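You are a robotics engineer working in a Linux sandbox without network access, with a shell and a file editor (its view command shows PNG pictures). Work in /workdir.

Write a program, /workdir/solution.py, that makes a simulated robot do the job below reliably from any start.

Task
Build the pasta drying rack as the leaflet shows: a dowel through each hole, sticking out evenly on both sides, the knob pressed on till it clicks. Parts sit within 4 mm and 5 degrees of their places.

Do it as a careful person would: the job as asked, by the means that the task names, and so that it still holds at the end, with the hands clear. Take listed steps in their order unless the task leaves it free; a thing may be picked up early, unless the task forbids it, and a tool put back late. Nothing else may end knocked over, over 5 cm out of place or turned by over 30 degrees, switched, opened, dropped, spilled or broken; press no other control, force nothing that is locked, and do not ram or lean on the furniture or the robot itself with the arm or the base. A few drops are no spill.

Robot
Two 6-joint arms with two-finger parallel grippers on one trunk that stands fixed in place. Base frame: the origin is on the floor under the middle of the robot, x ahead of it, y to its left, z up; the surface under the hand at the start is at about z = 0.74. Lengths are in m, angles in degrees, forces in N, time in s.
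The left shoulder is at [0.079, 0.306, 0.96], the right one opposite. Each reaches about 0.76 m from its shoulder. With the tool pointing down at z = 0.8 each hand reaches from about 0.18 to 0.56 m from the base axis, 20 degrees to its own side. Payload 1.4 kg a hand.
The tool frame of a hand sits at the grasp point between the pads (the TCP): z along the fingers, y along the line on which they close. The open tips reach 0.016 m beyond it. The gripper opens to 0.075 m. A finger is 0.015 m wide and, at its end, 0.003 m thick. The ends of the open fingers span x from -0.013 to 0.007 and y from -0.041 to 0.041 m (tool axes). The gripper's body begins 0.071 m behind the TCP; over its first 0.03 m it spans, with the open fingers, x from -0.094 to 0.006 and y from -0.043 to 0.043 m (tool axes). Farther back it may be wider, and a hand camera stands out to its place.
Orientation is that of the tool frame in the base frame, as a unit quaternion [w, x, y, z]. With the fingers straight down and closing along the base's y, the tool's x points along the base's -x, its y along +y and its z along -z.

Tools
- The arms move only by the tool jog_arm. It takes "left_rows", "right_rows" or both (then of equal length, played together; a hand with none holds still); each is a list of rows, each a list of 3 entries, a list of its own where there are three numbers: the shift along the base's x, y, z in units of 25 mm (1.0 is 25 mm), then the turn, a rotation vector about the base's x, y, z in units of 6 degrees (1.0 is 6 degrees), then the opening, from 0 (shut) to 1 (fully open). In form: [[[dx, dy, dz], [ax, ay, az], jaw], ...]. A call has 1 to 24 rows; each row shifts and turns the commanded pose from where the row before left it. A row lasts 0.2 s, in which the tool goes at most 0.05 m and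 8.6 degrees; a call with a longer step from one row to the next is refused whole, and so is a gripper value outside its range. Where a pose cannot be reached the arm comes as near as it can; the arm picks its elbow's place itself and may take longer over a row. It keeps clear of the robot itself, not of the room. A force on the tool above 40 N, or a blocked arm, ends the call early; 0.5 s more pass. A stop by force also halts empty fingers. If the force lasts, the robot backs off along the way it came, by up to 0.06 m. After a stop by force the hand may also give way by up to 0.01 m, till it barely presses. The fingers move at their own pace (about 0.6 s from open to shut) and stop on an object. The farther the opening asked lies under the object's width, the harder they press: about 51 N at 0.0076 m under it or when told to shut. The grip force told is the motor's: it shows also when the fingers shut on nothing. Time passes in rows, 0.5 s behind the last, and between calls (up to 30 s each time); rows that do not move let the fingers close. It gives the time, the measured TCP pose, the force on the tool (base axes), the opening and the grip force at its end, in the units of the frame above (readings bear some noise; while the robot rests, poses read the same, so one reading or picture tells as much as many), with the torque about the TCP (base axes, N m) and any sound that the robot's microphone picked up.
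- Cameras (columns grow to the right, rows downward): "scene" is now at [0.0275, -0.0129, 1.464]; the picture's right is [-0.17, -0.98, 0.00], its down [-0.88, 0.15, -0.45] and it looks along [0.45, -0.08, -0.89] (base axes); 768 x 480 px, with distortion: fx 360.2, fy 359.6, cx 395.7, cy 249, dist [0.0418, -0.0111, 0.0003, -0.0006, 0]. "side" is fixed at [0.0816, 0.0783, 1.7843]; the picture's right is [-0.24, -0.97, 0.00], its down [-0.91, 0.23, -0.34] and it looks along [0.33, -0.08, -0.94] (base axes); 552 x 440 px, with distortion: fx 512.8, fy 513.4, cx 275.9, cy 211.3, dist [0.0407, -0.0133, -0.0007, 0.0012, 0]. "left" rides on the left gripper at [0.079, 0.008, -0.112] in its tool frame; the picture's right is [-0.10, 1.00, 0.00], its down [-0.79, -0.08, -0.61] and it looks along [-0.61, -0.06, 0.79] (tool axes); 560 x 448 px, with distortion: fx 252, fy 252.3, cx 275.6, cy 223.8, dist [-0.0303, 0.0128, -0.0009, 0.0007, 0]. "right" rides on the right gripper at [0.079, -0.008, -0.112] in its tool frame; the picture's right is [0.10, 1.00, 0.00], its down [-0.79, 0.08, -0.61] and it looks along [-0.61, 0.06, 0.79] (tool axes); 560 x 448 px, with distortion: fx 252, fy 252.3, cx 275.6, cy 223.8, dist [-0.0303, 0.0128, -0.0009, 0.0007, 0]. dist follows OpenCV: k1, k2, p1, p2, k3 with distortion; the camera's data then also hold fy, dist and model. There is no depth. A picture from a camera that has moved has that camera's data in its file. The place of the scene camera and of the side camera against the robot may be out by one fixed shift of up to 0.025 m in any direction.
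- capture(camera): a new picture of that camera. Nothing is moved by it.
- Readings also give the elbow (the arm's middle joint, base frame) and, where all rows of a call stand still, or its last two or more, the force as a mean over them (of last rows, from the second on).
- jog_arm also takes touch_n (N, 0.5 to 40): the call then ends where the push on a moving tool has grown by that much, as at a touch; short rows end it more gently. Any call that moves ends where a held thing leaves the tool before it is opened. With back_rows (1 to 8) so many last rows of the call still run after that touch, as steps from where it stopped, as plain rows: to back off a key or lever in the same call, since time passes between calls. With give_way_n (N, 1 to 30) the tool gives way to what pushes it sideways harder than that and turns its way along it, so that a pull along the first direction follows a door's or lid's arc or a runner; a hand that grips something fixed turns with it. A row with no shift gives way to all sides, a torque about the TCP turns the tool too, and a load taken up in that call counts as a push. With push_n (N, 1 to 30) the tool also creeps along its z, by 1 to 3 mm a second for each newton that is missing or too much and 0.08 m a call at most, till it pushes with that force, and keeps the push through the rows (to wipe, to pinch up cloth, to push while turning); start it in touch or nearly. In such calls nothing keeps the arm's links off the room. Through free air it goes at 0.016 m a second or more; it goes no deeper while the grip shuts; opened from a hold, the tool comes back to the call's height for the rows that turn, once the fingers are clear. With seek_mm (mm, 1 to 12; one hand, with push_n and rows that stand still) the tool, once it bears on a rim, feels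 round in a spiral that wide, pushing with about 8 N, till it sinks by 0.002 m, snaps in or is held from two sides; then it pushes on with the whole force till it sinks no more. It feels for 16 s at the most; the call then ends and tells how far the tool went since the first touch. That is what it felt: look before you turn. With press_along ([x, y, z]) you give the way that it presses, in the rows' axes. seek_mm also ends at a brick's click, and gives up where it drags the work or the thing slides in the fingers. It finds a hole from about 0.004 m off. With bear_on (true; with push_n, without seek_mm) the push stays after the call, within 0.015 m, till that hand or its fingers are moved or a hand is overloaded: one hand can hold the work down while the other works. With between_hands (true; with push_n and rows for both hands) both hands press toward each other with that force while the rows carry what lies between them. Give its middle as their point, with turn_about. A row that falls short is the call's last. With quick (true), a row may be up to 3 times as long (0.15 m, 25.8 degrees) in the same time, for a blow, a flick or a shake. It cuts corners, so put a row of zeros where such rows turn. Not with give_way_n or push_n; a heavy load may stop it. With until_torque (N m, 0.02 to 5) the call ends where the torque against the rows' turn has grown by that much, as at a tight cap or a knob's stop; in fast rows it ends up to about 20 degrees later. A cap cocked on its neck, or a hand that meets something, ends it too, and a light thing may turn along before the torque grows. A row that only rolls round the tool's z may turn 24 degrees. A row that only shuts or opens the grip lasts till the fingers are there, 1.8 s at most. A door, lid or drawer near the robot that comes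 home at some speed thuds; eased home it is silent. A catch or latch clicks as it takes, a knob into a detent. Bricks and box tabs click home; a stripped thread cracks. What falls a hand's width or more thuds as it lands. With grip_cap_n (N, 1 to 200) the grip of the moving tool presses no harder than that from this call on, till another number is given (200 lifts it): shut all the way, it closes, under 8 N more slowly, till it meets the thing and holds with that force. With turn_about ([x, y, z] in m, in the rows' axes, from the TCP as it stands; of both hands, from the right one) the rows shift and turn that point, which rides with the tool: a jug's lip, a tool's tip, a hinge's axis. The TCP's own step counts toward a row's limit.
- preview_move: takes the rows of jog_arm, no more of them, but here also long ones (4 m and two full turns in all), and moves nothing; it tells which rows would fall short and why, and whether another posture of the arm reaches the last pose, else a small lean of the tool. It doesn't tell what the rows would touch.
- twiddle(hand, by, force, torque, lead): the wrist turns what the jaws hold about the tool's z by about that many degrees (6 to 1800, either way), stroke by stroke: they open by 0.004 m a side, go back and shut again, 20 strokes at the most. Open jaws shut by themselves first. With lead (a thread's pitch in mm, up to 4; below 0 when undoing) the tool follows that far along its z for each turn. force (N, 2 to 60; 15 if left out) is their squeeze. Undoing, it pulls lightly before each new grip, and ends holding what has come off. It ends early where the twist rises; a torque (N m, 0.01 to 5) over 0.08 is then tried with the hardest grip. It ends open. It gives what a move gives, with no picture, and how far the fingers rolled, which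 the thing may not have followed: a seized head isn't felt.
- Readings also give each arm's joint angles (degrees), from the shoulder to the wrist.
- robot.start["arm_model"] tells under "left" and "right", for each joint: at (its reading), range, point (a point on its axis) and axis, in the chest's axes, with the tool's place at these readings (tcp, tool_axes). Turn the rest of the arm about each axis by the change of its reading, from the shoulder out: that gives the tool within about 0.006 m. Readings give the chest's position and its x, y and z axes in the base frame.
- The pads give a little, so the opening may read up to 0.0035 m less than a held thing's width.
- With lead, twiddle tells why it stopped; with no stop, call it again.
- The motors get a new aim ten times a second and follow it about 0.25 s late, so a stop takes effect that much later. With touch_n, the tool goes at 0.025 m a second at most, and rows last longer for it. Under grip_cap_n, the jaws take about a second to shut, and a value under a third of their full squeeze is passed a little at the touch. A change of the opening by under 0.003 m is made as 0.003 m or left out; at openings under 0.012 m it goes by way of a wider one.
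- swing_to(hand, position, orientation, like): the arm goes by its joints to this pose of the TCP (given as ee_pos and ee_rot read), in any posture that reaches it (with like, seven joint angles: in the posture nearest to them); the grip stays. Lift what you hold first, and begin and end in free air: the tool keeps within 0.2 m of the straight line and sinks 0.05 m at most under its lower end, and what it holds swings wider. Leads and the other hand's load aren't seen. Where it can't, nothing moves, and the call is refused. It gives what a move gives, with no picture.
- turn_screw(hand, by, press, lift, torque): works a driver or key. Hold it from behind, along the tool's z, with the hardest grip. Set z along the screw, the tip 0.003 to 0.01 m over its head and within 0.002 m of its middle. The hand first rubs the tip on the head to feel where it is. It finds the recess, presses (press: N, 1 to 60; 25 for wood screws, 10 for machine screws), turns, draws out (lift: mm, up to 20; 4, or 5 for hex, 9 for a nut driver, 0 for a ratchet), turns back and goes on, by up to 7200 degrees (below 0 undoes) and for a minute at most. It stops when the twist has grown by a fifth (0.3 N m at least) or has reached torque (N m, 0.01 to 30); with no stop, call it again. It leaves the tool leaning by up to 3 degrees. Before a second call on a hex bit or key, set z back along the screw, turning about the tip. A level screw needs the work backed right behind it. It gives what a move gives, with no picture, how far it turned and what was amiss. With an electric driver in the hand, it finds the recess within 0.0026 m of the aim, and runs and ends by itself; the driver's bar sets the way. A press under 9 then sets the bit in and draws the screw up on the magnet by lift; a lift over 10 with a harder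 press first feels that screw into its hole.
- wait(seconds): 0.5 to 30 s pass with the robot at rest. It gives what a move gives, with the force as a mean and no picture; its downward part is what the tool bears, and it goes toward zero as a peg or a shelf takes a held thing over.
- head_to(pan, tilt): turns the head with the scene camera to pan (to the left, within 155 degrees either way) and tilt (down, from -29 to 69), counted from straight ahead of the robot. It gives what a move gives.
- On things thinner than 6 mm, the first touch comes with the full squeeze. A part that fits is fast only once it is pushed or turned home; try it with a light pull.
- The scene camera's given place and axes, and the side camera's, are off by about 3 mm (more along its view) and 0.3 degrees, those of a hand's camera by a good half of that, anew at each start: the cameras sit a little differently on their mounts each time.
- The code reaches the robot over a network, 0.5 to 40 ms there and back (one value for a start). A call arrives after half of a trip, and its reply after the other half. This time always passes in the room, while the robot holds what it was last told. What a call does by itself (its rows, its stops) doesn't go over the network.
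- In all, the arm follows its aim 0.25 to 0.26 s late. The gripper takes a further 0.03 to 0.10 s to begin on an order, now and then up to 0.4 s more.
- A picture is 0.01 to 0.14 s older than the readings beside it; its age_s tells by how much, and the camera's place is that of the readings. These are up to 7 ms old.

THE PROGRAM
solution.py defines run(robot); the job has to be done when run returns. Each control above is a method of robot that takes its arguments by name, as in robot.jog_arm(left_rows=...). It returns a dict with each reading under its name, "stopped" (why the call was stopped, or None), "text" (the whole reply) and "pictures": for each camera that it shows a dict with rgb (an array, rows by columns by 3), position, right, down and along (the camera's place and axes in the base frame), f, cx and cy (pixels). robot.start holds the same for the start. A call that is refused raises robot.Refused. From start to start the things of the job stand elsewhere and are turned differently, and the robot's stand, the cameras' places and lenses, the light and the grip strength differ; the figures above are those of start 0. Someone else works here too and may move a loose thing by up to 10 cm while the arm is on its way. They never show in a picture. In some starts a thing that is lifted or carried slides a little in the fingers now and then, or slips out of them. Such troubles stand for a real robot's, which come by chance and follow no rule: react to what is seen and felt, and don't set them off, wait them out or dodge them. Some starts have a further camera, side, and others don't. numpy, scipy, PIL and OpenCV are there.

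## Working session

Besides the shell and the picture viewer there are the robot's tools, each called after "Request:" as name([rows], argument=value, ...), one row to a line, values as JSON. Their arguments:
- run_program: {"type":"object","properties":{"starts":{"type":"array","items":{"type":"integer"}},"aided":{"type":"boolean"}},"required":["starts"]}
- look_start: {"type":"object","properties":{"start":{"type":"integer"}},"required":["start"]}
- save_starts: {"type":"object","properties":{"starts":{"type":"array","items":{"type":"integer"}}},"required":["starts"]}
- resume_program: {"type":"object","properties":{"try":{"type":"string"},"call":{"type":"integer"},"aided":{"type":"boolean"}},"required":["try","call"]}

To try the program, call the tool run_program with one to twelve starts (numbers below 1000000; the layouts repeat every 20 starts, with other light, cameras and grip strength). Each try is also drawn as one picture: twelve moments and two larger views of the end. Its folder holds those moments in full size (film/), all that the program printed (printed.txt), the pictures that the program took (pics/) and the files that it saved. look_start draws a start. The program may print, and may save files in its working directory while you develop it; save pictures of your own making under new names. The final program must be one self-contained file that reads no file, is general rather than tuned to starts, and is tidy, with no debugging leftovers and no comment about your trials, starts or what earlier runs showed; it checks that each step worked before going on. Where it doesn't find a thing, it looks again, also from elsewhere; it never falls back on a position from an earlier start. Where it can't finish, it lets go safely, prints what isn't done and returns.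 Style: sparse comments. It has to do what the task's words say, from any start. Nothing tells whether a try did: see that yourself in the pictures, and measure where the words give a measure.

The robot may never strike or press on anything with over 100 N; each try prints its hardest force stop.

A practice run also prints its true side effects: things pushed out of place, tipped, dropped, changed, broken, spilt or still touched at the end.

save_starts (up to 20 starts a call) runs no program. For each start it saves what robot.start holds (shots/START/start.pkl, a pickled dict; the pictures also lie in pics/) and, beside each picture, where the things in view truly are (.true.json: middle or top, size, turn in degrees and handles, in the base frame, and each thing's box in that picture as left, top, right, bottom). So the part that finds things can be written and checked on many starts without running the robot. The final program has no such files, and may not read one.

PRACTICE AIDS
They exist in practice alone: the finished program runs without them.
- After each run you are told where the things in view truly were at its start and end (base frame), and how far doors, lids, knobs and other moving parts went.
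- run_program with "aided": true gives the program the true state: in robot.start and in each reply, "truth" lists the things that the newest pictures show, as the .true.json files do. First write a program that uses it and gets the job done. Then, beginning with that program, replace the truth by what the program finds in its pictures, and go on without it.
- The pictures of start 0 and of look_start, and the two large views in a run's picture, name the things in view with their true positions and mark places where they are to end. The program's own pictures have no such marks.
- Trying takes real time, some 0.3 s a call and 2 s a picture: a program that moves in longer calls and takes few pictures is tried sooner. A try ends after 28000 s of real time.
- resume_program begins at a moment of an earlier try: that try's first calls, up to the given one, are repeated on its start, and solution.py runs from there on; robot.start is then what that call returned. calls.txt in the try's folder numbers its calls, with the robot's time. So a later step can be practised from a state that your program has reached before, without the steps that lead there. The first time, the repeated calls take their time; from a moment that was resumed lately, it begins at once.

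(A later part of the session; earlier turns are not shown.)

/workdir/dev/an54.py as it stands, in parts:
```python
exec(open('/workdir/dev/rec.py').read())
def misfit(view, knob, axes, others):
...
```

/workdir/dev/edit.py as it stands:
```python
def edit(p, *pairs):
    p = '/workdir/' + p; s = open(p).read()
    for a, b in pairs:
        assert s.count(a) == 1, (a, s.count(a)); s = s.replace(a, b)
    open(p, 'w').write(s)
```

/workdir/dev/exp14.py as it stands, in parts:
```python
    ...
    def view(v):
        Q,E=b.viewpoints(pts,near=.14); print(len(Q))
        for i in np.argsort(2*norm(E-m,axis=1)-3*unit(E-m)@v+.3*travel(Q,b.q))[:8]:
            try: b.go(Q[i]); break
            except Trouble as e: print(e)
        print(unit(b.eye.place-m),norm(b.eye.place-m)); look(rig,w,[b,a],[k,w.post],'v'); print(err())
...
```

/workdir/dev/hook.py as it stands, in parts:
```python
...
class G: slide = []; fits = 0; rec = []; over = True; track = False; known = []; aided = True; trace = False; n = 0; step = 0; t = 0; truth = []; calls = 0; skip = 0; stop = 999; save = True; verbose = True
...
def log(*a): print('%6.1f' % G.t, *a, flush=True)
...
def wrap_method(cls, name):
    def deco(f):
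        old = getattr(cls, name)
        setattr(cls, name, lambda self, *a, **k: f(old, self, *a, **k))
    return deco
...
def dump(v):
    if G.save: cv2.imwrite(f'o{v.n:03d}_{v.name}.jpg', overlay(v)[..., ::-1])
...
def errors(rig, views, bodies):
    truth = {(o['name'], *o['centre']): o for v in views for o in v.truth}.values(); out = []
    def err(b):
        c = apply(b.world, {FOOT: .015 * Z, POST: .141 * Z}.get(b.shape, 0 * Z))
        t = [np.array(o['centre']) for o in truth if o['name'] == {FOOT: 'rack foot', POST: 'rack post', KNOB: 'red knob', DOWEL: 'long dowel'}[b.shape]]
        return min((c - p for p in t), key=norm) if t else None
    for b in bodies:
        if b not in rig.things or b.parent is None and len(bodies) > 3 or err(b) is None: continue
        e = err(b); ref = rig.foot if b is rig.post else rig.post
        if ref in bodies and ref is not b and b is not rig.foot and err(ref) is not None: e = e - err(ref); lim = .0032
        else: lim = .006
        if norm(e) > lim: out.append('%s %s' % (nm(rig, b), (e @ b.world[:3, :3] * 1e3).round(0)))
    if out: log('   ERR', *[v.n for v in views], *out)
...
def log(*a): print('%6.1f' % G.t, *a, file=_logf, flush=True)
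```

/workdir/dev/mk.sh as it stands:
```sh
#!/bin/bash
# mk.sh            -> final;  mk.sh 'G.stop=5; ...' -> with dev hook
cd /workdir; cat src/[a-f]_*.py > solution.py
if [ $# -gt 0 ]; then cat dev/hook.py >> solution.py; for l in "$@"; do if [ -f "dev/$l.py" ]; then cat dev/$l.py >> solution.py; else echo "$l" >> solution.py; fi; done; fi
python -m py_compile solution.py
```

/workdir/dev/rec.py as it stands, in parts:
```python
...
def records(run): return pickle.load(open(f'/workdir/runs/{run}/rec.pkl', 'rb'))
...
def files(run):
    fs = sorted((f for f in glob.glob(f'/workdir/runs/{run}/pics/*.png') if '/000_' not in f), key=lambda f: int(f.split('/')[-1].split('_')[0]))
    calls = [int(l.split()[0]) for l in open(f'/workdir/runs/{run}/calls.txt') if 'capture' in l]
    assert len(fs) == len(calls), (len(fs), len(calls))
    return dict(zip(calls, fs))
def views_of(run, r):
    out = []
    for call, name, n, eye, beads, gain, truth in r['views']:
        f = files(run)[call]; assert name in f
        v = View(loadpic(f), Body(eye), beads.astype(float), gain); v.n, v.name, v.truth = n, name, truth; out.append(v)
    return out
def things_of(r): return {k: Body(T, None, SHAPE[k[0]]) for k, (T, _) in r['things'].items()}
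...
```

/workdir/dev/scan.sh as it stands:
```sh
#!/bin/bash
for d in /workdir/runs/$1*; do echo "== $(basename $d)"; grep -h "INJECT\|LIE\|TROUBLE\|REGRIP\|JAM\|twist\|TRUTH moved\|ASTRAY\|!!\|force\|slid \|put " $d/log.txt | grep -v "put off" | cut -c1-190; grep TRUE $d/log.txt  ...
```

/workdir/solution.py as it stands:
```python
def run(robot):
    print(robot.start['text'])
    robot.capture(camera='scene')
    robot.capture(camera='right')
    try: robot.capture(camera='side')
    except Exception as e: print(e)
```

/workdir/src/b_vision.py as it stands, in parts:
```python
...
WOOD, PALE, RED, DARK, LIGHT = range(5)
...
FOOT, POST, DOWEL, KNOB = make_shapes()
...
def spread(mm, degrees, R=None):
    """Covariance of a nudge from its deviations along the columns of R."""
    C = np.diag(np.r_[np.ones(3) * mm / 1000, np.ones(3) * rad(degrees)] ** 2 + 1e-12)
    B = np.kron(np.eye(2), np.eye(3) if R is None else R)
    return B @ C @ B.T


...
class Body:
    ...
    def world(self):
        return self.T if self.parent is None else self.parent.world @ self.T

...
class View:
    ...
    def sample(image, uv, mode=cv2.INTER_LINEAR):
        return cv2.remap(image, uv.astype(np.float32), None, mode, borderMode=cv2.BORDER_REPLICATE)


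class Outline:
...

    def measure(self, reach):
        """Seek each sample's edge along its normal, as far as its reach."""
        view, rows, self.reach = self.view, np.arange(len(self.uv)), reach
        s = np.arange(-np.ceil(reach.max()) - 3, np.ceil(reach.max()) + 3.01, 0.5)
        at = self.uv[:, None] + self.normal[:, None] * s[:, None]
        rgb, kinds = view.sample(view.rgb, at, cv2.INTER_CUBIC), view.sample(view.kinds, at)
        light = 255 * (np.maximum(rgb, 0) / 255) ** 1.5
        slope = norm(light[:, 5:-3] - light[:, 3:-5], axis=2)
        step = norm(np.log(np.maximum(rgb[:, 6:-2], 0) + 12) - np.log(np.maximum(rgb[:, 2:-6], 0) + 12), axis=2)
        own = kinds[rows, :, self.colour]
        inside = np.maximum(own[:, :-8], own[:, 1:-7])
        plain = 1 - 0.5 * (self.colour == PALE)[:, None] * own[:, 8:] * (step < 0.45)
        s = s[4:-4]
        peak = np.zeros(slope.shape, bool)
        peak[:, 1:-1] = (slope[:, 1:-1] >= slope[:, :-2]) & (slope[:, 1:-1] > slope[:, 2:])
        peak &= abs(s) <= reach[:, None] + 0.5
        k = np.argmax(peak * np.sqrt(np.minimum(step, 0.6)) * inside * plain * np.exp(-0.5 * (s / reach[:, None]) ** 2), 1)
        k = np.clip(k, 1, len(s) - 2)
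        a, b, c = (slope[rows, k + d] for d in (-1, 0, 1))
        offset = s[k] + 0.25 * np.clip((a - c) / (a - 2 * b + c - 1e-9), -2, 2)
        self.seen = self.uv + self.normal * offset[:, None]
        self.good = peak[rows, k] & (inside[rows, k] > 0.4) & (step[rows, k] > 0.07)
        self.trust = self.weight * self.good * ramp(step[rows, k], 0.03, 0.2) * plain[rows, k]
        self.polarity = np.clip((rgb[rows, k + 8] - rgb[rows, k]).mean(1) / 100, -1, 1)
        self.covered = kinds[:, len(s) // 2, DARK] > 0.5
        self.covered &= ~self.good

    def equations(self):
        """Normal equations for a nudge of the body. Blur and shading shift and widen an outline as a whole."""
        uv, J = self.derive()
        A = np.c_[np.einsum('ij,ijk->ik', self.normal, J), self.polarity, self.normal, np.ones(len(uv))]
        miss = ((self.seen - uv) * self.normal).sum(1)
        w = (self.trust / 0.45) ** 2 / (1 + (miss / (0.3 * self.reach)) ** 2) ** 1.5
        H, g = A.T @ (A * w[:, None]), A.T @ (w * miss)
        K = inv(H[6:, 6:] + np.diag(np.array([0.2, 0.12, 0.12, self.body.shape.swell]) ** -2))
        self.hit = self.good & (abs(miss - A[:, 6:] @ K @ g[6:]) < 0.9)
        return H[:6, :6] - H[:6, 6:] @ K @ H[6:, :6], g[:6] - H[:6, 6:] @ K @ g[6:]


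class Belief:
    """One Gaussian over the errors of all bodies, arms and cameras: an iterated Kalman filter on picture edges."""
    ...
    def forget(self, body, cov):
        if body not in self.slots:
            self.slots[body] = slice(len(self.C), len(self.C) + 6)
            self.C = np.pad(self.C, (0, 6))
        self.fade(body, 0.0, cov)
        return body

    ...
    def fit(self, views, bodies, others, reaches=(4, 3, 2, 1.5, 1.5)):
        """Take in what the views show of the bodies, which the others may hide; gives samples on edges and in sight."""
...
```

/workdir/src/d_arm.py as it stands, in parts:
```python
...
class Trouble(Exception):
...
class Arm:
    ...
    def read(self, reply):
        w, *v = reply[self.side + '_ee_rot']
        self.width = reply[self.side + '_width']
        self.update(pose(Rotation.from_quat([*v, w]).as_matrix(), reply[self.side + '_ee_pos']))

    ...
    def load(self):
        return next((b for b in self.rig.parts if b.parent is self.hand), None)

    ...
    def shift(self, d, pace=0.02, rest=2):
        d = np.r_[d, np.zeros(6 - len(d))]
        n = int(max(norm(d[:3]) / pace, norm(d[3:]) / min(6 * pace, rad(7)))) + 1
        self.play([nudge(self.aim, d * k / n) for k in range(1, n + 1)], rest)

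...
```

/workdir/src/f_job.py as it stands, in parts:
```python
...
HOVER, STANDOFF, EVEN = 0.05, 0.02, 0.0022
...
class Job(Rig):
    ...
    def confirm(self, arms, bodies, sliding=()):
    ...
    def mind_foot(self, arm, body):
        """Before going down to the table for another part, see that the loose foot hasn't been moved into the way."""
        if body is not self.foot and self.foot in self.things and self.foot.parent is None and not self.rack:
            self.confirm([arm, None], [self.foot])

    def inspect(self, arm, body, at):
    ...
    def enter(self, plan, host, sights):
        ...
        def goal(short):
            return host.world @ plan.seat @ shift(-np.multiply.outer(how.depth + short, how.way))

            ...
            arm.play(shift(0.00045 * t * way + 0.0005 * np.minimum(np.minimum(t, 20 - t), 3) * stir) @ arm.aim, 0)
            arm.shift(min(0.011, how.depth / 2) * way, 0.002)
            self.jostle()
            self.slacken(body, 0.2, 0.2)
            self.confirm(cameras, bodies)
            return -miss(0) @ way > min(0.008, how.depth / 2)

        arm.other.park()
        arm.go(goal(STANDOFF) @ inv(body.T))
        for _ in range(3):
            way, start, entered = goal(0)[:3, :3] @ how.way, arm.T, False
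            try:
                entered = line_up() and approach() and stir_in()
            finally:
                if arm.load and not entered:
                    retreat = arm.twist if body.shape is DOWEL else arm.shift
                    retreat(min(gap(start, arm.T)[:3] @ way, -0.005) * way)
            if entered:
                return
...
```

```bash
cd /workdir; cat > dev/an61.py <<'EOF'
exec(open('/workdir/dev/rec.py').read())
import sys, inspect, textwrap
src = open('/workdir/src/b_vision.py').read()
body = textwrap.dedent(src[src.index('    def measure(self, reach):'):src.index('    def equations(self):')])
def variant(px):
    new = body.replace("own = kinds[rows, :, self.colour]", f"own = kinds[rows, :, self.colour]\n    own = np.maximum(own, (self.colour == RED)[:, None] * view.sample(view.kinds[..., RED], at - {px} * self.normal[:, None]))")
    d = {}; exec(new, globals(), d); return d['measure']
V = [variant(p) for p in (0, 1, 2)]
rows = []
for run in sys.argv[2:]:
    try: files(run)
    except AssertionError: continue
    for r in records(run):
        if 'k' not in r['things'] or r['step'] not in (6, 17) and r['things']['k'][1] is None or r['step'] > 17: continue
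        if r['bodies'] and r['bodies'][0] != 'k': continue
        for v in views_of(run, r):
            if v.name == 'scene': continue
            out = []
            for m in V:
                _measure = m; th = things_of(r); T0 = th['k'].T
                B = Belief(); B.forget(th['k'], spread(1, 0.3)); f = B.fit([v], [th['k']], list(th.values()))[th['k']]
                d = (th['k'].T - T0)[:3, 3] @ v.eye.world[:3, :3] * 1e3
                out += [*f, *d]
            if out[1] >= 10: rows.append((run, v.n, r['things']['k'][1] is not None, out))
pickle.dump(rows, open(sys.argv[1], 'wb'))
EOF
(python dev/an61.py /tmp/k1.pkl $(cd runs; ls -d 059_* 066_start102 066_start105) & python dev/an61.py /tmp/k2.pkl $(cd runs; ls -d 054_start2[0124] 054_start3[29] 064_start7[3589] 066_start108 066_start11[03]); wait) 2>&1 | tail; cat > /tmp/a.py <<'EOF'
import pickle, numpy as np
np.set_printoptions(precision=2, suppress=True, linewidth=170)
rows = pickle.load(open('/tmp/k1.pkl', 'rb')) + pickle.load(open('/tmp/k2.pkl', 'rb'))
for held in (False, True):
    A = np.array([r[3] for r in rows if r[2] == held]).reshape(-1, 3, 5); print('held', held, len(A))
    for i in range(3):
        fr = A[:, i, 0] / A[:, i, 1]; d = A[:, i, 2:] - A[:, 0, 2:]
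        print('  px', i, 'frac pct', np.percentile(fr, [0, 2, 5, 10, 25, 50]), 'shift mean', d.mean(0), 'rms', d.std(0), 'max', abs(d).max(0), 'vs belief', A[:, i, 2:].std(0))
for r in rows:
    A = np.reshape(r[3], (3, 5))
    if A[0, 0] < 0.33 * A[0, 1] or abs(A[2, 2:4] - A[0, 2:4]).max() > 0.7: print(r[:3], *['%.0f/%.0f' % tuple(a[:2]) for a in A], A[2, 2:] - A[0, 2:])
EOF
python /tmp/a.py
```

```text
held False 97
  px 0 frac pct [0.24 0.32 0.34 0.37 0.52 0.64] shift mean [0. 0. 0.] rms [0. 0. 0.] max [0. 0. 0.] vs belief [0.1  0.22 0.13]
  px 1 frac pct [0.37 0.45 0.5  0.57 0.69 0.83] shift mean [-0.01 -0.06 -0.03] rms [0.1  0.29 0.15] max [0.7  2.25 1.04] vs belief [0.14 0.36 0.19]
  px 2 frac pct [0.27 0.45 0.57 0.62 0.74 0.88] shift mean [-0.02 -0.05 -0.03] rms [0.11 0.25 0.16] max [0.69 1.62 0.85] vs belief [0.16 0.33 0.19]
held True 808
  px 0 frac pct [0.   0.14 0.25 0.32 0.46 0.63] shift mean [0. 0. 0.] rms [0. 0. 0.] max [0. 0. 0.] vs belief [0.44 0.5  0.2 ]
  px 1 frac pct [0.   0.17 0.28 0.38 0.57 0.78] shift mean [ 0.04 -0.02  0.01] rms [0.31 0.31 0.12] max [2.61 2.53 0.95] vs belief [0.45 0.52 0.21]
  px 2 frac pct [0.   0.16 0.28 0.4  0.61 0.81] shift mean [ 0.05 -0.02  0.01] rms [0.36 0.33 0.14] max [2.05 2.34 1.02] vs belief [0.46 0.53 0.21]
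('059_start10', 281, True) 13/20 18/21 19/21 [0.8  0.02 0.18]
('059_start10', 283, True) 16/21 16/19 19/19 [ 0.9   0.34 -0.19]
('059_start14', 276, True) 6/22 18/22 18/22 [ 0.13  0.12 -0.13]
('059_start14', 283, True) 4/14 8/15 8/15 [ 0.58 -0.41 -0.43]
('059_start14', 285, True) 3/11 8/14 8/14 [ 0.26 -0.43 -0.27]
('059_start14', 287, True) 0/10 8/10 8/10 [ 0.19 -0.15 -0.13]
('059_start15', 246, False) 10/41 21/41 29/41 [-0.06  0.13  0.09]
('059_start16', 35, True) 10/36 12/37 10/36 [ 0.01 -0.02  0.  ]
('059_start23', 35, True) 18/24 14/22 18/20 [-0.28  0.79 -0.52]
('059_start23', 257, True) 7/28 12/26 14/26 [ 0.64 -1.24 -0.49]
('059_start23', 265, True) 8/30 11/28 12/27 [-0.14 -0.04  0.04]
('059_start23', 272, True) 9/25 17/26 19/25 [-1.   -0.18  1.02]
('059_start23', 276, True) 8/25 16/25 20/25 [ 0.15 -0.02 -0.12]
('059_start25', 14, True) 6/36 7/36 9/36 [ 0.28  0.05 -0.16]
('059_start27', 228, True) 8/17 15/17 20/21 [1.06 0.31 0.05]
('059_start27', 232, True) 9/20 15/17 17/18 [0.8  0.07 0.06]
('059_start27', 234, True) 10/20 14/18 16/17 [ 0.83  0.41 -0.1 ]
('059_start27', 246, True) 9/17 19/21 17/20 [ 1.03  0.29 -0.06]
('059_start27', 248, True) 9/17 17/21 18/21 [ 1.14  0.31 -0.03]
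('059_start27', 250, True) 9/17 11/17 17/18 [ 0.77  0.13 -0.  ]
('059_start27', 252, True) 10/17 18/21 19/21 [ 0.88  0.18 -0.01]
('059_start28', 12, True) 16/22 17/26 17/26 [0.91 0.03 0.01]
('059_start28', 285, True) 9/27 13/27 18/26 [0.37 1.02 0.58]
('054_start24', 36, True) 11/35 13/35 11/35 [-0.3   0.16 -0.08]
('054_start24', 265, True) 3/25 9/25 9/25 [-0.06  0.06  0.04]
('054_start24', 267, True) 6/28 8/24 8/22 [0.02 0.09 0.02]
('054_start24', 269, True) 4/28 9/22 9/22 [-0.14  0.07  0.09]
('054_start24', 271, True) 5/28 8/26 8/28 [-0.27  0.17  0.17]
('054_start24', 273, True) 4/24 6/24 8/24 [-0.22  0.09  0.13]
('054_start24', 275, True) 5/19 5/19 5/19 [0. 0. 0.]
('054_start24', 276, True) 6/23 9/10 9/10 [-0.89 -2.13  0.3 ]
('054_start24', 305, True) 15/19 17/19 17/19 [-0.82  0.21 -0.16]
('054_start32', 317, True) 8/20 8/20 11/20 [-0.55  0.94  0.11]
('054_start32', 321, True) 8/20 11/28 12/28 [-0.47  0.88  0.1 ]
('054_start39', 253, True) 8/18 10/18 11/18 [ 0.54 -0.71 -0.64]
('054_start39', 255, True) 5/18 12/18 12/18 [-0.07 -0.04  0.05]
('054_start39', 257, True) 6/18 9/18 10/18 [-0.03  0.03  0.02]
('054_start39', 263, True) 6/18 9/18 11/18 [ 0.07 -0.29 -0.14]
('064_start73', 270, True) 5/19 12/19 12/19 [-0.92 -0.51 -0.11]
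('064_start73', 275, True) 5/15 1/12 5/12 [ 0.3   1.55 -0.13]
('064_start73', 277, True) 6/19 7/20 8/20 [0.33 0.07 0.  ]
('064_start73', 279, True) 5/13 7/15 7/15 [ 0.55  0.71 -0.04]
('064_start73', 281, True) 6/24 9/17 9/17 [ 1.43  0.72 -0.02]
('064_start73', 283, True) 7/17 10/18 13/18 [ 1.12  0.25 -0.06]
('064_start73', 285, True) 7/17 6/18 7/17 [1.57 0.27 0.06]
('064_start73', 287, True) 4/18 3/18 2/19 [ 0.92 -0.78 -0.03]
('064_start73', 289, True) 7/17 9/18 6/17 [1.53 0.21 0.01]
('064_start73', 291, True) 8/14 9/18 10/18 [ 2.04  0.24 -0.07]
('064_start73', 294, True) 9/14 10/14 12/14 [1.12 0.17 0.09]
('064_start73', 297, True) 7/21 10/21 13/21 [ 0.75  0.18 -0.02]
('064_start73', 299, True) 9/16 9/18 12/18 [1.28 0.16 0.07]
('064_start73', 300, True) 6/16 9/14 10/14 [-0.2  -1.07 -0.45]
('064_start73', 301, True) 7/17 10/17 13/18 [0.87 0.09 0.02]
('064_start73', 302, True) 4/16 8/16 9/16 [ 0.12 -0.3  -0.07]
('064_start73', 308, True) 3/17 15/21 18/22 [ 0.38 -1.99 -0.21]
('064_start73', 310, True) 1/16 1/16 1/16 [0. 0. 0.]
('064_start73', 311, True) 11/23 22/22 20/22 [ 2.05  0.52 -0.1 ]
('064_start73', 312, True) 6/30 6/30 6/30 [0. 0. 0.]
('064_start73', 316, True) 12/28 12/26 15/34 [-1.15  0.47  0.06]
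('064_start73', 317, True) 8/22 7/22 13/22 [-1.12  1.61 -0.14]
('064_start73', 318, True) 13/34 13/34 15/34 [-1.56 -1.05  0.45]
('064_start73', 320, True) 12/34 12/34 12/34 [-0.23 -1.64  0.37]
('064_start73', 323, True) 16/25 16/25 21/25 [-0.81  0.37 -0.09]
('064_start73', 326, True) 10/32 13/32 18/32 [ 0.01 -0.26  0.04]
('064_start73', 331, True) 13/20 15/23 16/23 [-0.86 -0.47 -0.02]
('064_start73', 333, True) 3/16 2/16 2/16 [ 0.01 -0.5  -0.14]
('064_start73', 335, True) 4/25 4/25 4/25 [0. 0. 0.]
('064_start73', 337, True) 8/31 11/31 16/31 [ 1.35 -0.2  -0.16]
('064_start73', 338, True) 8/23 12/23 17/23 [-0.71 -0.73 -0.15]
('064_start73', 343, True) 11/26 13/26 18/26 [ 1.94 -0.01 -0.08]
('064_start73', 348, True) 4/27 4/27 6/27 [-1.26  0.61 -0.2 ]
('064_start73', 349, True) 7/23 5/20 5/20 [ 1.5   0.51 -0.19]
('064_start73', 350, True) 3/23 6/23 6/23 [0.15 0.13 0.74]
('064_start73', 351, True) 6/19 12/21 12/19 [ 0.04 -0.31 -0.09]
('064_start73', 353, True) 5/19 5/19 7/21 [-0.01 -0.11 -0.  ]
('064_start73', 355, True) 5/19 5/19 5/19 [0.1  0.13 0.02]
('064_start73', 357, True) 5/19 6/18 6/18 [-0.29 -0.14 -0.03]
('064_start73', 359, True) 5/19 5/19 6/19 [-0.1  -0.01 -0.04]
('064_start73', 361, True) 4/19 5/19 6/19 [ 0.61  1.84 -0.05]
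('064_start73', 363, True) 5/19 5/19 5/19 [0. 0. 0.]
('064_start73', 364, True) 1/20 2/21 3/21 [ 0.8  -0.9  -0.17]
('064_start73', 367, True) 5/21 6/21 1/20 [-0.15  0.69  0.11]
('064_start73', 369, True) 5/19 3/16 2/19 [-0.97  0.05  0.15]
('064_start73', 371, True) 4/21 3/21 3/21 [-0.08 -0.05  0.  ]
('064_start73', 372, True) 4/20 5/20 5/20 [-0.32  0.01 -0.12]
('064_start73', 373, True) 3/20 3/20 3/19 [0.12 0.07 0.01]
('064_start73', 375, True) 2/18 4/18 4/18 [ 0. -0. -0.]
('064_start73', 385, True) 0/18 0/20 2/20 [ 0.51 -0.77  0.01]
('064_start73', 387, True) 5/17 5/17 8/21 [-0.66 -1.26 -0.01]
('064_start73', 389, True) 5/16 5/16 6/18 [-0.36 -0.49 -0.22]
('064_start73', 391, True) 5/19 5/19 5/19 [-0.13 -0.17 -0.05]
('064_start73', 393, True) 5/17 5/17 5/17 [0. 0. 0.]
('064_start73', 397, True) 5/19 5/19 5/19 [0. 0. 0.]
('064_start73', 403, True) 15/30 10/30 13/32 [ 1.48 -1.08 -0.11]
('064_start73', 408, True) 2/10 2/10 2/10 [ 0. -0. -0.]
('064_start73', 410, True) 1/10 2/10 0/10 [ 0.12 -0.67 -0.11]
('064_start73', 412, True) 4/14 4/14 4/14 [ 0.01 -0.03 -0.05]
('064_start73', 416, True) 1/12 4/14 2/14 [-0.61  1.76  0.15]
('064_start73', 420, True) 1/11 5/14 4/14 [ 1.19 -1.96 -0.2 ]
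('064_start73', 424, True) 2/12 4/14 4/14 [0.27 0.23 0.07]
('064_start73', 426, True) 0/10 0/10 2/12 [0.34 0.49 0.25]
('064_start73', 430, True) 2/12 2/12 4/14 [0.22 0.09 0.03]
('064_start73', 432, True) 0/10 0/10 0/10 [-0.04  0.75  0.12]
('064_start73', 434, True) 4/14 4/14 4/14 [0. 0. 0.]
('064_start73', 436, True) 4/14 2/12 3/14 [-0.49  0.51 -0.03]
('064_start73', 438, True) 0/14 3/10 2/14 [ 0.04 -0.52 -0.13]
('064_start73', 440, True) 4/14 4/14 4/14 [-0.13 -0.2   0.01]
('064_start73', 442, True) 1/14 4/14 4/14 [-0.33 -0.68 -0.26]
('064_start73', 447, True) 7/25 11/25 9/25 [ 0.32 -0.59 -0.11]
('064_start73', 448, True) 5/32 8/32 3/32 [-0.26  0.65  0.37]
('064_start73', 450, True) 9/28 10/28 9/28 [-0.14  0.02 -0.11]
('064_start73', 452, True) 3/13 3/13 3/13 [0. 0. 0.]
('064_start73', 453, True) 6/19 6/19 6/19 [0. 0. 0.]
('064_start73', 454, True) 4/14 4/13 5/13 [ 0.55  0.34 -0.15]
('064_start73', 455, True) 8/25 7/24 8/25 [ 0.02 -0.05 -0.01]
('064_start73', 457, True) 7/25 6/26 7/26 [-0.47  0.74  0.08]
('064_start73', 458, True) 3/11 6/12 5/11 [ 0.2  -0.02 -0.05]
('064_start73', 459, True) 9/28 10/28 10/28 [-0.13  0.52  0.01]
('064_start73', 460, True) 8/23 6/23 6/23 [0.01 1.1  0.07]
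('064_start73', 462, True) 5/30 5/30 5/30 [0. 0. 0.]
('064_start75', 82, True) 9/23 8/20 8/20 [-0.76 -0.34  0.08]
('064_start75', 278, True) 9/22 12/22 11/22 [-0.75  0.16  0.3 ]
('064_start75', 286, True) 9/28 11/28 18/28 [-0.69  0.92  0.9 ]
('064_start75', 314, True) 7/23 7/23 7/23 [-0.04  0.01  0.01]
('064_start75', 318, True) 5/13 4/11 10/13 [-1.1   0.52  0.21]
('064_start78', 343, True) 4/16 8/16 8/16 [ 0.6  -0.14 -0.04]
('064_start78', 353, False) 13/40 24/40 25/40 [ 0.02 -0.06  0.  ]
('064_start78', 354, True) 12/18 17/20 17/20 [-0.12 -1.47 -0.04]
('064_start78', 360, True) 9/20 10/20 10/20 [ 0.91 -0.32 -0.21]
('064_start78', 364, True) 15/25 16/22 16/22 [ 0.77 -1.19 -0.76]
('064_start78', 378, True) 5/16 10/16 10/16 [0.37 0.28 0.  ]
('064_start78', 417, True) 8/25 10/24 12/24 [0.29 0.38 0.24]
('064_start78', 419, True) 10/25 11/25 12/26 [ 0.91 -0.17  0.56]
('064_start78', 424, True) 9/23 16/22 16/22 [0.85 0.07 0.19]
('064_start78', 429, True) 9/21 17/23 18/23 [ 1.07 -0.02  0.21]
('064_start78', 433, True) 8/20 10/20 10/20 [ 1.47  0.23 -0.19]
('064_start78', 435, True) 10/22 12/22 12/22 [-0.39 -0.82 -0.58]
('064_start78', 437, True) 9/20 11/22 11/22 [-0.5  -1.1  -0.67]
('064_start78', 439, True) 9/20 11/20 12/22 [-0.42 -1.17 -0.55]
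('064_start78', 445, True) 8/23 15/23 16/23 [-0.59  0.96  0.65]
('064_start78', 446, True) 11/24 10/24 22/26 [0.98 0.03 0.1 ]
('064_start78', 448, True) 10/26 20/26 16/24 [ 1.03 -0.24  0.28]
('064_start78', 449, True) 5/16 9/20 10/20 [-0.81  1.02 -0.41]
('064_start78', 453, True) 12/18 13/16 13/17 [ 0.5  -1.87  0.18]
('064_start78', 455, True) 10/15 11/16 14/19 [ 0.11 -0.9   0.01]
('064_start78', 462, False) 13/40 23/40 24/40 [ 0.04 -0.01  0.04]
('064_start78', 463, True) 12/18 20/20 18/20 [-1.54 -0.33 -0.12]
('064_start78', 488, True) 9/24 12/24 16/24 [1.01 0.1  0.08]
('064_start78', 495, True) 14/20 14/20 14/20 [ 1.35  0.7  -0.15]
('064_start78', 499, True) 14/26 16/26 16/26 [0.88 0.49 0.61]
('064_start78', 500, True) 8/16 18/24 17/24 [ 1.07 -2.34 -0.2 ]
('064_start78', 503, True) 9/13 11/13 11/13 [ 0.87 -0.34  0.15]
('064_start78', 507, True) 5/14 8/14 11/14 [ 1.23 -0.41  0.27]
('064_start78', 513, True) 8/20 6/20 8/20 [ 1.39 -1.35 -0.12]
('064_start78', 519, False) 14/42 16/42 12/42 [ 0.07 -1.62 -0.75]
('064_start78', 526, True) 10/22 11/20 18/20 [1.42 0.41 0.11]
('064_start78', 528, True) 10/18 15/24 16/24 [ 0.7  -0.68  0.15]
('064_start78', 529, True) 2/16 4/16 4/16 [0.01 1.05 0.42]
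('064_start78', 530, True) 8/20 20/22 20/24 [ 1.58 -1.26  0.08]
('064_start78', 531, True) 4/18 4/18 4/18 [-0.35 -0.24  0.06]
('064_start78', 539, True) 4/22 10/20 10/20 [-0.09  0.34  0.07]
('064_start78', 547, True) 10/20 9/20 10/20 [-0.94  0.29 -0.09]
('066_start110', 23, False) 13/41 34/41 36/41 [0.1  0.15 0.  ]
('066_start113', 11, False) 21/40 20/40 28/40 [-0.36 -1.44 -0.85]
```

```bash
cd /workdir; cat > /tmp/e.py <<'EOF'
exec(open('dev/edit.py').read())
edit('src/b_vision.py', ("""        own = kinds[rows, :, self.colour]
""", """        own = kinds[rows, :, self.colour]
        own[:, 3:] = np.maximum(own[:, 3:], own[:, :-3] * (self.colour == RED)[:, None])  # the knob's dark rim blurs to grey
"""))
edit('dev/hook.py', ("else: lim = .006", "else: lim = .03"))
EOF
python /tmp/e.py; dev/mk.sh 'G.verbose=False' slip 'G.p=dict(foot=0,post=1,dowel=0,knob=0); G.stop=7'
```

```text
(no output)
```

Request:
run_program(starts=[105], aided=true)

```text
start 105: the program ran to its end; ended at 212 s after 138 calls; force stops 0; side effects: none; picture: runs/068_start105/film.png
truly, at the start (base frame, m): rack foot middle [0.368, -0.112, 0.755], turned -90.0 degrees; rack post middle [0.298, 0.03, 0.754], turned -91.0 degrees; long dowel middle [0.269, 0.208, 0.757], turned 5.0 degrees; long dowel middle [0.272, 0.168, 0.757], turned 5.0 degrees; long dowel middle [0.319, -0.316, 0.757], turned -1.0 degrees; long dowel middle [0.319, -0.356, 0.757], turned -1.0 degrees; long dowel middle [0.276, 0.128, 0.757], turned 5.0 degrees; long dowel middle [0.28, 0.089, 0.757], turned 5.0 degrees; long dowel middle [0.318, -0.396, 0.757], turned -1.0 degrees; long dowel middle [0.317, -0.435, 0.757], turned -1.0 degrees; red knob middle [0.269, -0.143,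 0.756], turned 103.0 degrees; dowel rest middle [0.274, 0.148, 0.748], turned -85.0 degrees; dowel rest middle [0.318, -0.375, 0.748], turned -91.0 degrees; leaflet middle [0.581, -0.101, 0.873], turned -87.0 degrees; long peppermint stick middle [0.415, 0.296, 0.758], turned -90.0 degrees; short peppermint stick middle [0.27, 0.412, 0.769], turned -90.0 degrees
truly, at the end (base frame, m): rack foot middle [0.297, -0.122, 0.755], turned -136.0 degrees; rack post middle [0.297, -0.122, 0.889], turned -136.0 degrees; long dowel middle [0.269, 0.208, 0.757], turned 5.0 degrees; long dowel middle [0.272, 0.168, 0.757], turned 5.0 degrees; long dowel middle [0.319, -0.316, 0.757], turned -1.0 degrees; long dowel middle [0.319, -0.356, 0.757], turned -1.0 degrees; long dowel middle [0.276, 0.128, 0.757], turned 5.0 degrees; long dowel middle [0.28, 0.089, 0.757], turned 5.0 degrees; long dowel middle [0.318, -0.396, 0.757], turned -1.0 degrees; long dowel middle [0.317, -0.435, 0.757], turned -1.0 degrees; red knob middle [0.3, -0.259, 0.756], turned -123.0 degrees; dowel rest middle [0.318, -0.375, 0.748], turned -91.0 degrees; leaflet middle [0.581, -0.101, 0.873], turned -87.0 degrees; dowel rest middle [0.274, 0.148, 0.748], turned -85.0 degrees; long peppermint stick middle [0.415, 0.296, 0.758], turned -90.0 degrees
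```

```bash
cd /workdir; dev/scan.sh 068
```

```text
== 068_start105
  41.6    slid 2 dowel 9
  79.3    slid 6 dowel 7
  84.8    slid 7 dowel -19
  84.8    slid 7 dowel -15
  88.2    slid 8 dowel -7
 115.2  put k [ 295.   -250.64  756.  ]
 129.7    TRUTH moved red knob [ 269. -143.  756.] 103.0 -> [ 300. -259.  756.] -123.0 @ pic 20
 147.4  put f [ 290.   -114.64  740.  ]
 157.7    TRUTH moved rack foot [ 368. -112.  755.] -90.0 -> [ 297. -122.  755.] -136.0 @ pic 27
 175.3 INJECT slip p [149.42  35.98 765.5 ]
 179.3 INJECT failed
 180.5    TRUTH moved rack post [298.  30. 754.] -91.0 -> [319.  26. 764.] -91.0 @ pic 32
```

```bash
cd /workdir; cat > dev/fakemove.py <<'EOF'
G.faked = set()
def fake(self, why):
    if why in G.faked: return
    G.faked.add(why); a = G.rng.uniform(0, 2 * np.pi); d = G.rng.uniform(0.04, 0.09) * np.array([np.cos(a), np.sin(a), 0])
    self.foot.T = shift(d) @ self.foot.T
    if self.spot is not None: self.spot = self.spot + d
    log('INJECT foot belief', why, d * 1e3)
@wrap_method(Job, 'enter')
def _(old, self, plan, host, sights):
    if host is self.foot: fake(self, 'enter')
    return old(self, plan, host, sights)
@wrap_method(Job, 'mind_foot')
def _(old, self, arm, body):
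    if body is self.knob and arm.load: fake(self, 'knob')
    return old(self, arm, body)
EOF
dev/mk.sh 'G.verbose=False' slip 'G.p=dict(foot=0,post=0,dowel=0,knob=0); G.stop=7' fakemove
```

```text
(no output)
```

Request:
run_program(starts=[129,121,124,117], aided=true)

```text
start 129: the program ran to its end; ended at 224 s after 152 calls; force stops 0; side effects: none; picture: runs/069_start129/film.png
truly, at the start (base frame, m): rack foot middle [0.558, -0.061, 0.755], turned -127.0 degrees; rack post middle [0.493, 0.107, 0.754], turned -95.0 degrees; long dowel middle [0.498, 0.319, 0.757], turned 6.0 degrees; long dowel middle [0.502, 0.279, 0.757], turned 6.0 degrees; long dowel middle [0.483, -0.214, 0.757], turned -5.0 degrees; long dowel middle [0.48, -0.254, 0.757], turned -5.0 degrees; long dowel middle [0.506, 0.239, 0.757], turned 6.0 degrees; long dowel middle [0.511, 0.201, 0.757], turned 6.0 degrees; long dowel middle [0.476, -0.293, 0.757], turned -5.0 degrees; long dowel middle [0.473, -0.332, 0.757], turned -5.0 degrees; red knob middle [0.361, -0.004, 0.756], turned -156.0 degrees; short peppermint stick middle [0.42, 0.512, 0.769], turned -90.0 degrees; gingerbread man middle [0.395, 0.568, 0.778], turned -90.0 degrees; fir tree cookie middle [0.445, 0.568, 0.779], turned -90.0 degrees; short peppermint stick middle [0.47, 0.512, 0.769], turned -90.0 degrees; cookie rack middle [0.445, 0.55, 0.747], turned -90.0 degrees
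truly, at the end (base frame, m): rack foot middle [0.56, -0.062, 0.755], turned -127.0 degrees; rack post middle [0.56, -0.063, 0.889], turned -127.0 degrees; long dowel middle [0.498, 0.319, 0.757], turned 6.0 degrees; long dowel middle [0.502, 0.279, 0.757], turned 6.0 degrees; long dowel middle [0.483, -0.214, 0.757], turned -5.0 degrees; long dowel middle [0.48, -0.254, 0.757], turned -5.0 degrees; long dowel middle [0.506, 0.239, 0.757], turned 6.0 degrees; long dowel middle [0.511, 0.201, 0.757], turned 6.0 degrees; long dowel middle [0.476, -0.293, 0.757], turned -5.0 degrees; long dowel middle [0.473, -0.332, 0.757], turned -5.0 degrees; red knob middle [0.361, -0.004, 0.756], turned -156.0 degrees; dowel rest middle [0.478, -0.273, 0.748], turned -95.0 degrees; leaflet middle [0.776, 0.032, 0.873], turned -90.0 degrees; dowel rest middle [0.504, 0.26, 0.748], turned -84.0 degrees
Trying again because the foot is not where it was.

start 121: the program ran to its end; ended at 277 s after 185 calls; force stops 0; side effects: none; picture: runs/069_start121/film.png
truly, at the start (base frame, m): rack foot middle [0.404, -0.09, 0.755], turned -105.0 degrees; rack post middle [0.339, 0.059, 0.754], turned -86.0 degrees; long dowel middle [0.333, 0.248, 0.757], turned 0.0 degrees; long dowel middle [0.333, 0.208, 0.757], turned 0.0 degrees; long dowel middle [0.353, -0.245, 0.757], turned -1.0 degrees; long dowel middle [0.352, -0.285, 0.757], turned -1.0 degrees; long dowel middle [0.333, 0.168, 0.757], turned 0.0 degrees; long dowel middle [0.333, 0.129, 0.757], turned 0.0 degrees; long dowel middle [0.351, -0.325, 0.757], turned -1.0 degrees; long dowel middle [0.351, -0.364, 0.757], turned -1.0 degrees; red knob middle [0.249, -0.128, 0.756], turned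 -98.0 degrees; dowel rest middle [0.352, -0.304, 0.748], turned -91.0 degrees; dowel rest middle [0.333, 0.188, 0.748], turned -90.0 degrees; leaflet middle [0.634, -0.038, 0.873], turned -92.0 degrees; long peppermint stick middle [0.465, 0.346, 0.758], turned -90.0 degrees
truly, at the end (base frame, m): rack foot middle [0.346, -0.092, 0.755], turned -134.0 degrees; rack post middle [0.346, -0.092, 0.889], turned -134.0 degrees; long dowel middle [0.333, 0.248, 0.757], turned 0.0 degrees; long dowel middle [0.333, 0.208, 0.757], turned 0.0 degrees; long dowel middle [0.353, -0.245, 0.757], turned -1.0 degrees; long dowel middle [0.352, -0.285, 0.757], turned -1.0 degrees; long dowel middle [0.333, 0.168, 0.757], turned 0.0 degrees; long dowel middle [0.333, 0.129, 0.757], turned 0.0 degrees; long dowel middle [0.351, -0.325, 0.757], turned -1.0 degrees; long dowel middle [0.351, -0.364, 0.757], turned -1.0 degrees; red knob middle [0.225, -0.148, 0.756], turned -83.0 degrees; dowel rest middle [0.352, -0.304, 0.748], turned -91.0 degrees; leaflet middle [0.634, -0.038, 0.873], turned -92.0 degrees; dowel rest middle [0.333, 0.188, 0.748], turned -90.0 degrees
Trying again because the foot came to stand off its spot.
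Trying again because the foot is not where it was.

start 124: the program ran to its end; ended at 219 s after 141 calls; force stops 0; side effects: none; picture: runs/069_start124/film.png
truly, at the start (base frame, m): rack foot middle [0.353, -0.006, 0.755], turned -102.0 degrees; rack post middle [0.314, 0.12, 0.754], turned -90.0 degrees; long dowel middle [0.307, 0.329, 0.757], turned 2.0 degrees; long dowel middle [0.308, 0.289, 0.757], turned 2.0 degrees; long dowel middle [0.287, -0.18, 0.757], turned -4.0 degrees; long dowel middle [0.284, -0.22, 0.757], turned -4.0 degrees; long dowel middle [0.309, 0.249, 0.757], turned 2.0 degrees; long dowel middle [0.31, 0.211, 0.757], turned 2.0 degrees; long dowel middle [0.281, -0.259, 0.757], turned -4.0 degrees; long dowel middle [0.278, -0.298, 0.757], turned -4.0 degrees; red knob middle [0.222, -0.118, 0.756], turned 59.0 degrees; dowel rest middle [0.283, -0.239, 0.748], turned -94.0 degrees; dowel rest middle [0.309, 0.27, 0.748], turned -88.0 degrees; leaflet middle [0.583, -0.133, 0.873], turned -92.0 degrees; long peppermint stick middle [0.415, 0.396, 0.758], turned -90.0 degrees
truly, at the end (base frame, m): rack foot middle [0.315, -0.032, 0.755], turned -137.0 degrees; rack post middle [0.315, -0.032, 0.889], turned -137.0 degrees; long dowel middle [0.307, 0.329, 0.757], turned 2.0 degrees; long dowel middle [0.308, 0.289, 0.757], turned 2.0 degrees; long dowel middle [0.287, -0.18, 0.757], turned -4.0 degrees; long dowel middle [0.284, -0.22, 0.757], turned -4.0 degrees; long dowel middle [0.309, 0.249, 0.757], turned 2.0 degrees; long dowel middle [0.31, 0.211, 0.757], turned 2.0 degrees; long dowel middle [0.281, -0.259, 0.757], turned -4.0 degrees; long dowel middle [0.278, -0.298, 0.757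], turned -4.0 degrees; red knob middle [0.222, -0.118, 0.756], turned 59.0 degrees; dowel rest middle [0.283, -0.239, 0.748], turned -94.0 degrees; dowel rest middle [0.309, 0.27, 0.748], turned -88.0 degrees; leaflet middle [0.583, -0.133, 0.873], turned -92.0 degrees
Trying again because the foot is not where it was.

start 117: the program ran to its end; ended at 238 s after 152 calls; force stops 0; side effects: none; picture: runs/069_start117/film.png
truly, at the start (base frame, m): rack foot middle [0.498, -0.033, 0.755], turned -9.0 degrees; rack post middle [0.464, 0.103, 0.754], turned -95.0 degrees; long dowel middle [0.467, 0.294, 0.757], turned -6.0 degrees; long dowel middle [0.463, 0.254, 0.757], turned -6.0 degrees; long dowel middle [0.474, -0.189, 0.757], turned -9.0 degrees; long dowel middle [0.468, -0.228, 0.757], turned -9.0 degrees; long dowel middle [0.459, 0.214, 0.757], turned -6.0 degrees; long dowel middle [0.455, 0.176, 0.757], turned -6.0 degrees; long dowel middle [0.462, -0.268, 0.757], turned -9.0 degrees; long dowel middle [0.456, -0.306, 0.757], turned -9.0 degrees; red knob middle [0.336, -0.06, 0.756], turned -98.0 degrees; dowel rest middle [0.461, 0.235, 0.748], turned -96.0 degrees; dowel rest middle [0.465, -0.248, 0.748], turned -99.0 degrees; long peppermint stick middle [0.565, 0.396, 0.758], turned -90.0 degrees; short peppermint stick middle [0.37, 0.512, 0.769], turned -90.0 degrees
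truly, at the end (base frame, m): rack foot middle [0.49, -0.05, 0.755], turned 46.0 degrees; rack post middle [0.49, -0.049, 0.889], turned -134.0 degrees; long dowel middle [0.467, 0.294, 0.757], turned -6.0 degrees; long dowel middle [0.463, 0.254, 0.757], turned -6.0 degrees; long dowel middle [0.474, -0.189, 0.757], turned -9.0 degrees; long dowel middle [0.468, -0.228, 0.757], turned -9.0 degrees; long dowel middle [0.459, 0.214, 0.757], turned -6.0 degrees; long dowel middle [0.455, 0.176, 0.757], turned -6.0 degrees; long dowel middle [0.462, -0.268, 0.757], turned -9.0 degrees; long dowel middle [0.456, -0.306, 0.757], turned -9.0 degrees; red knob middle [0.336, -0.06, 0.756], turned -98.0 degrees; dowel rest middle [0.465, -0.248, 0.748], turned -99.0 degrees; dowel rest middle [0.461, 0.235, 0.748], turned -96.0 degrees; leaflet middle [0.732, 0.087, 0.873], turned -90.0 degrees; long peppermint stick middle [0.565, 0.396, 0.758], turned -90.0 degrees
Trying again because the foot is not where it was.
```

```bash
cd /workdir; dev/scan.sh 069 | grep -v slid
```

```text
== 069_start117
 119.6  put f [484.79 -53.1  740.  ]
 129.1    TRUTH moved rack foot [498. -33. 755.] -9.0 -> [490. -49. 755.] 45.0 @ pic 16
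 147.5 INJECT foot belief enter [-44.03  44.25   0.  ]
 153.5   see x4 23l 24s p 199/225 f 9/56 | moved [0.1 1.5 0.1 0.8 0.2 0.4] ASTRAY f
 161.0   see x4 25r p 125/131 f 25/110 | moved [ 0.6 -0.8 -0.5  0.1  0.  -0.2] ASTRAY f
 163.1 TROUBLE the foot is not where it was @ ['set_post:1739', 'enter:1657', 'line_up:1629', 'confirm:1462']
 171.2  put p [317.9  113.98 754.51]
== 069_start121
 122.7  put k [ 230.69 -157.63  756.  ]
 124.7 INJECT foot belief knob [ 32.07 -46.2    0.  ]
 132.2    TRUTH moved red knob [ 249. -128.  756.] -98.0 -> [ 225. -148.  756.] -83.0 @ pic 20
 154.0  put f [ 350.69 -102.63  740.  ]
 163.9    TRUTH moved rack foot [404. -90. 755.] -105.0 -> [346. -92. 755.] -134.0 @ pic 27
 163.9 TROUBLE the foot came to stand off its spot @ ['place_foot:1721']
 189.2 INJECT foot belief enter [  3.45 -62.48   0.  ]
 194.8   see x4 35l 36s p 121/133 f 2/18 | moved [-1.1 -1.8 -0.2  0.4 -0.  -0.5] ASTRAY f
 199.4   see x4 37r p 167/187 f 9/67 | moved [ 0.3  0.4 -2.2 -0.3 -0.1 -0.4] ASTRAY f
 201.5 TROUBLE the foot is not where it was @ ['set_post:1739', 'enter:1657', 'line_up:1629', 'confirm:1462']
 213.7  put p [209.05  41.   754.62]
== 069_start124
 108.3  put f [330.   -26.64 740.  ]
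 117.2    TRUTH moved rack foot [353.  -6. 755.] -102.0 -> [315. -32. 755.] -137.0 @ pic 16
 137.5 INJECT foot belief enter [-42.99  34.54   0.  ]
 149.1   see x4 25r p 55/58 f 9/64 | moved [-2.4  1.3 -1.4  0.4  0.7 -0.2] ASTRAY f
 151.0 TROUBLE the foot is not where it was @ ['set_post:1739', 'enter:1657', 'line_up:1629', 'confirm:1462']
 158.2  put p [183.29 121.13 754.88]
== 069_start129
 115.9  put p [292.35 129.29 754.49]
 125.4    TRUTH moved rack post [493. 107. 754.] -95.0 -> [435. 113. 754.] -95.0 @ pic 20
 137.4 INJECT foot belief enter [71.56  6.29  0.  ]
 142.4   see x4 27l 28s p 181/211 f 7/69 | moved [-3.1  3.8 -2.3  0.5  0.3  0.4] ASTRAY f
 148.1   see x4 29r p 126/151 f 8/79 | moved [ 1.1 -0.5 -3.1 -0.   0.  -0.5] ASTRAY f
 150.2 TROUBLE the foot is not where it was @ ['set_post:1739', 'enter:1657', 'line_up:1629', 'confirm:1462']
 156.8  put p [291.36 130.18 754.4 ]
```

```bash
cd /workdir; python - <<'EOF'
import pickle, numpy as np
for r in pickle.load(open('/workdir/runs/069_start121/rec.pkl', 'rb')):
    if r['step'] == 6: print(round(r['t']), [v[2] for v in r['views']], r['where'], r['bodies'], r['things']['f'][0][:3, 3].round(3) if 'f' in r['things'] else None)
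EOF
```

```text
112 [10, 11] ['mind_foot', 'confirm'] ['f'] [ 0.413 -0.103  0.741]
112 [12] ['grasp', 'confirm'] ['k'] [ 0.413 -0.103  0.741]
114 [13] ['grasp', 'confirm'] ['k'] [ 0.413 -0.103  0.741]
123 [14, 15] ['fetch', 'pick'] ['k'] [ 0.413 -0.103  0.741]
125 [16, 17] ['mind_foot', 'confirm'] ['f'] [ 0.413 -0.103  0.74 ]
125 [18, 19] ['move', 'put_down'] ['k'] [ 0.413 -0.103  0.74 ]
132 [20] ['put_down', 'confirm'] ['k'] [ 0.414 -0.103  0.74 ]
144 [21] ['grasp', 'confirm'] ['f'] [ 0.411 -0.101  0.74 ]
146 [22] ['grasp', 'confirm'] ['f'] [ 0.411 -0.101  0.74 ]
154 [23, 24] ['fetch', 'pick'] ['f'] [ 0.41  -0.095  0.791]
157 [25, 26] ['move', 'put_down'] ['f'] [ 0.351 -0.101  0.786]
164 [27] ['put_down', 'confirm'] ['f'] [ 0.352 -0.101  0.74 ]
171 [28] ['recover', 'survey'] ['f', 'p', 'k', 'd0', 'd1', 'd2', 'd3', 'd4', 'd5', 'd6', 'd7'] [ 0.353 -0.103  0.74 ]
```

```bash
cd /workdir; cat > /tmp/e.py <<'EOF'
exec(open('dev/edit.py').read())
edit('src/f_job.py', ("""        \"\"\"Before going down to the table for another part, see that the loose foot hasn't been moved into the way.\"\"\"
        if body is not self.foot and self.foot in self.things and self.foot.parent is None and not self.rack:
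            self.confirm([arm, None], [self.foot])
""", """        \"\"\"Before going down to or with another part, see that nobody has moved the loose foot.\"\"\"
        place = self.foot.place
        if body is not self.foot and self.foot in self.things and not self.rack:
            self.confirm([arm, None], [self.foot])
            if norm(self.foot.place - place) > 0.015:
                raise Trouble('the foot was moved')
"""),
("""        arm.go(goal(STANDOFF) @ inv(body.T))
""", """        arm.go(goal(STANDOFF) @ inv(body.T))
        self.mind_foot(arm, body)
"""))
edit('dev/fakemove.py', ("    if self.spot is not None: self.spot = self.spot + d\n", "    if why == 'enter': self.spot = self.spot + d\n"))
EOF
python /tmp/e.py; grep -n "def place" -A3 src/b_vision.py; dev/mk.sh 'G.verbose=False' slip 'G.p=dict(foot=0,post=.7,dowel=0,knob=0); G.stop=7' fakemove
```

```text
175:    def place(self):
176-        return self.world[:3, 3]
177-
178-    def rides_on(self, other):
```

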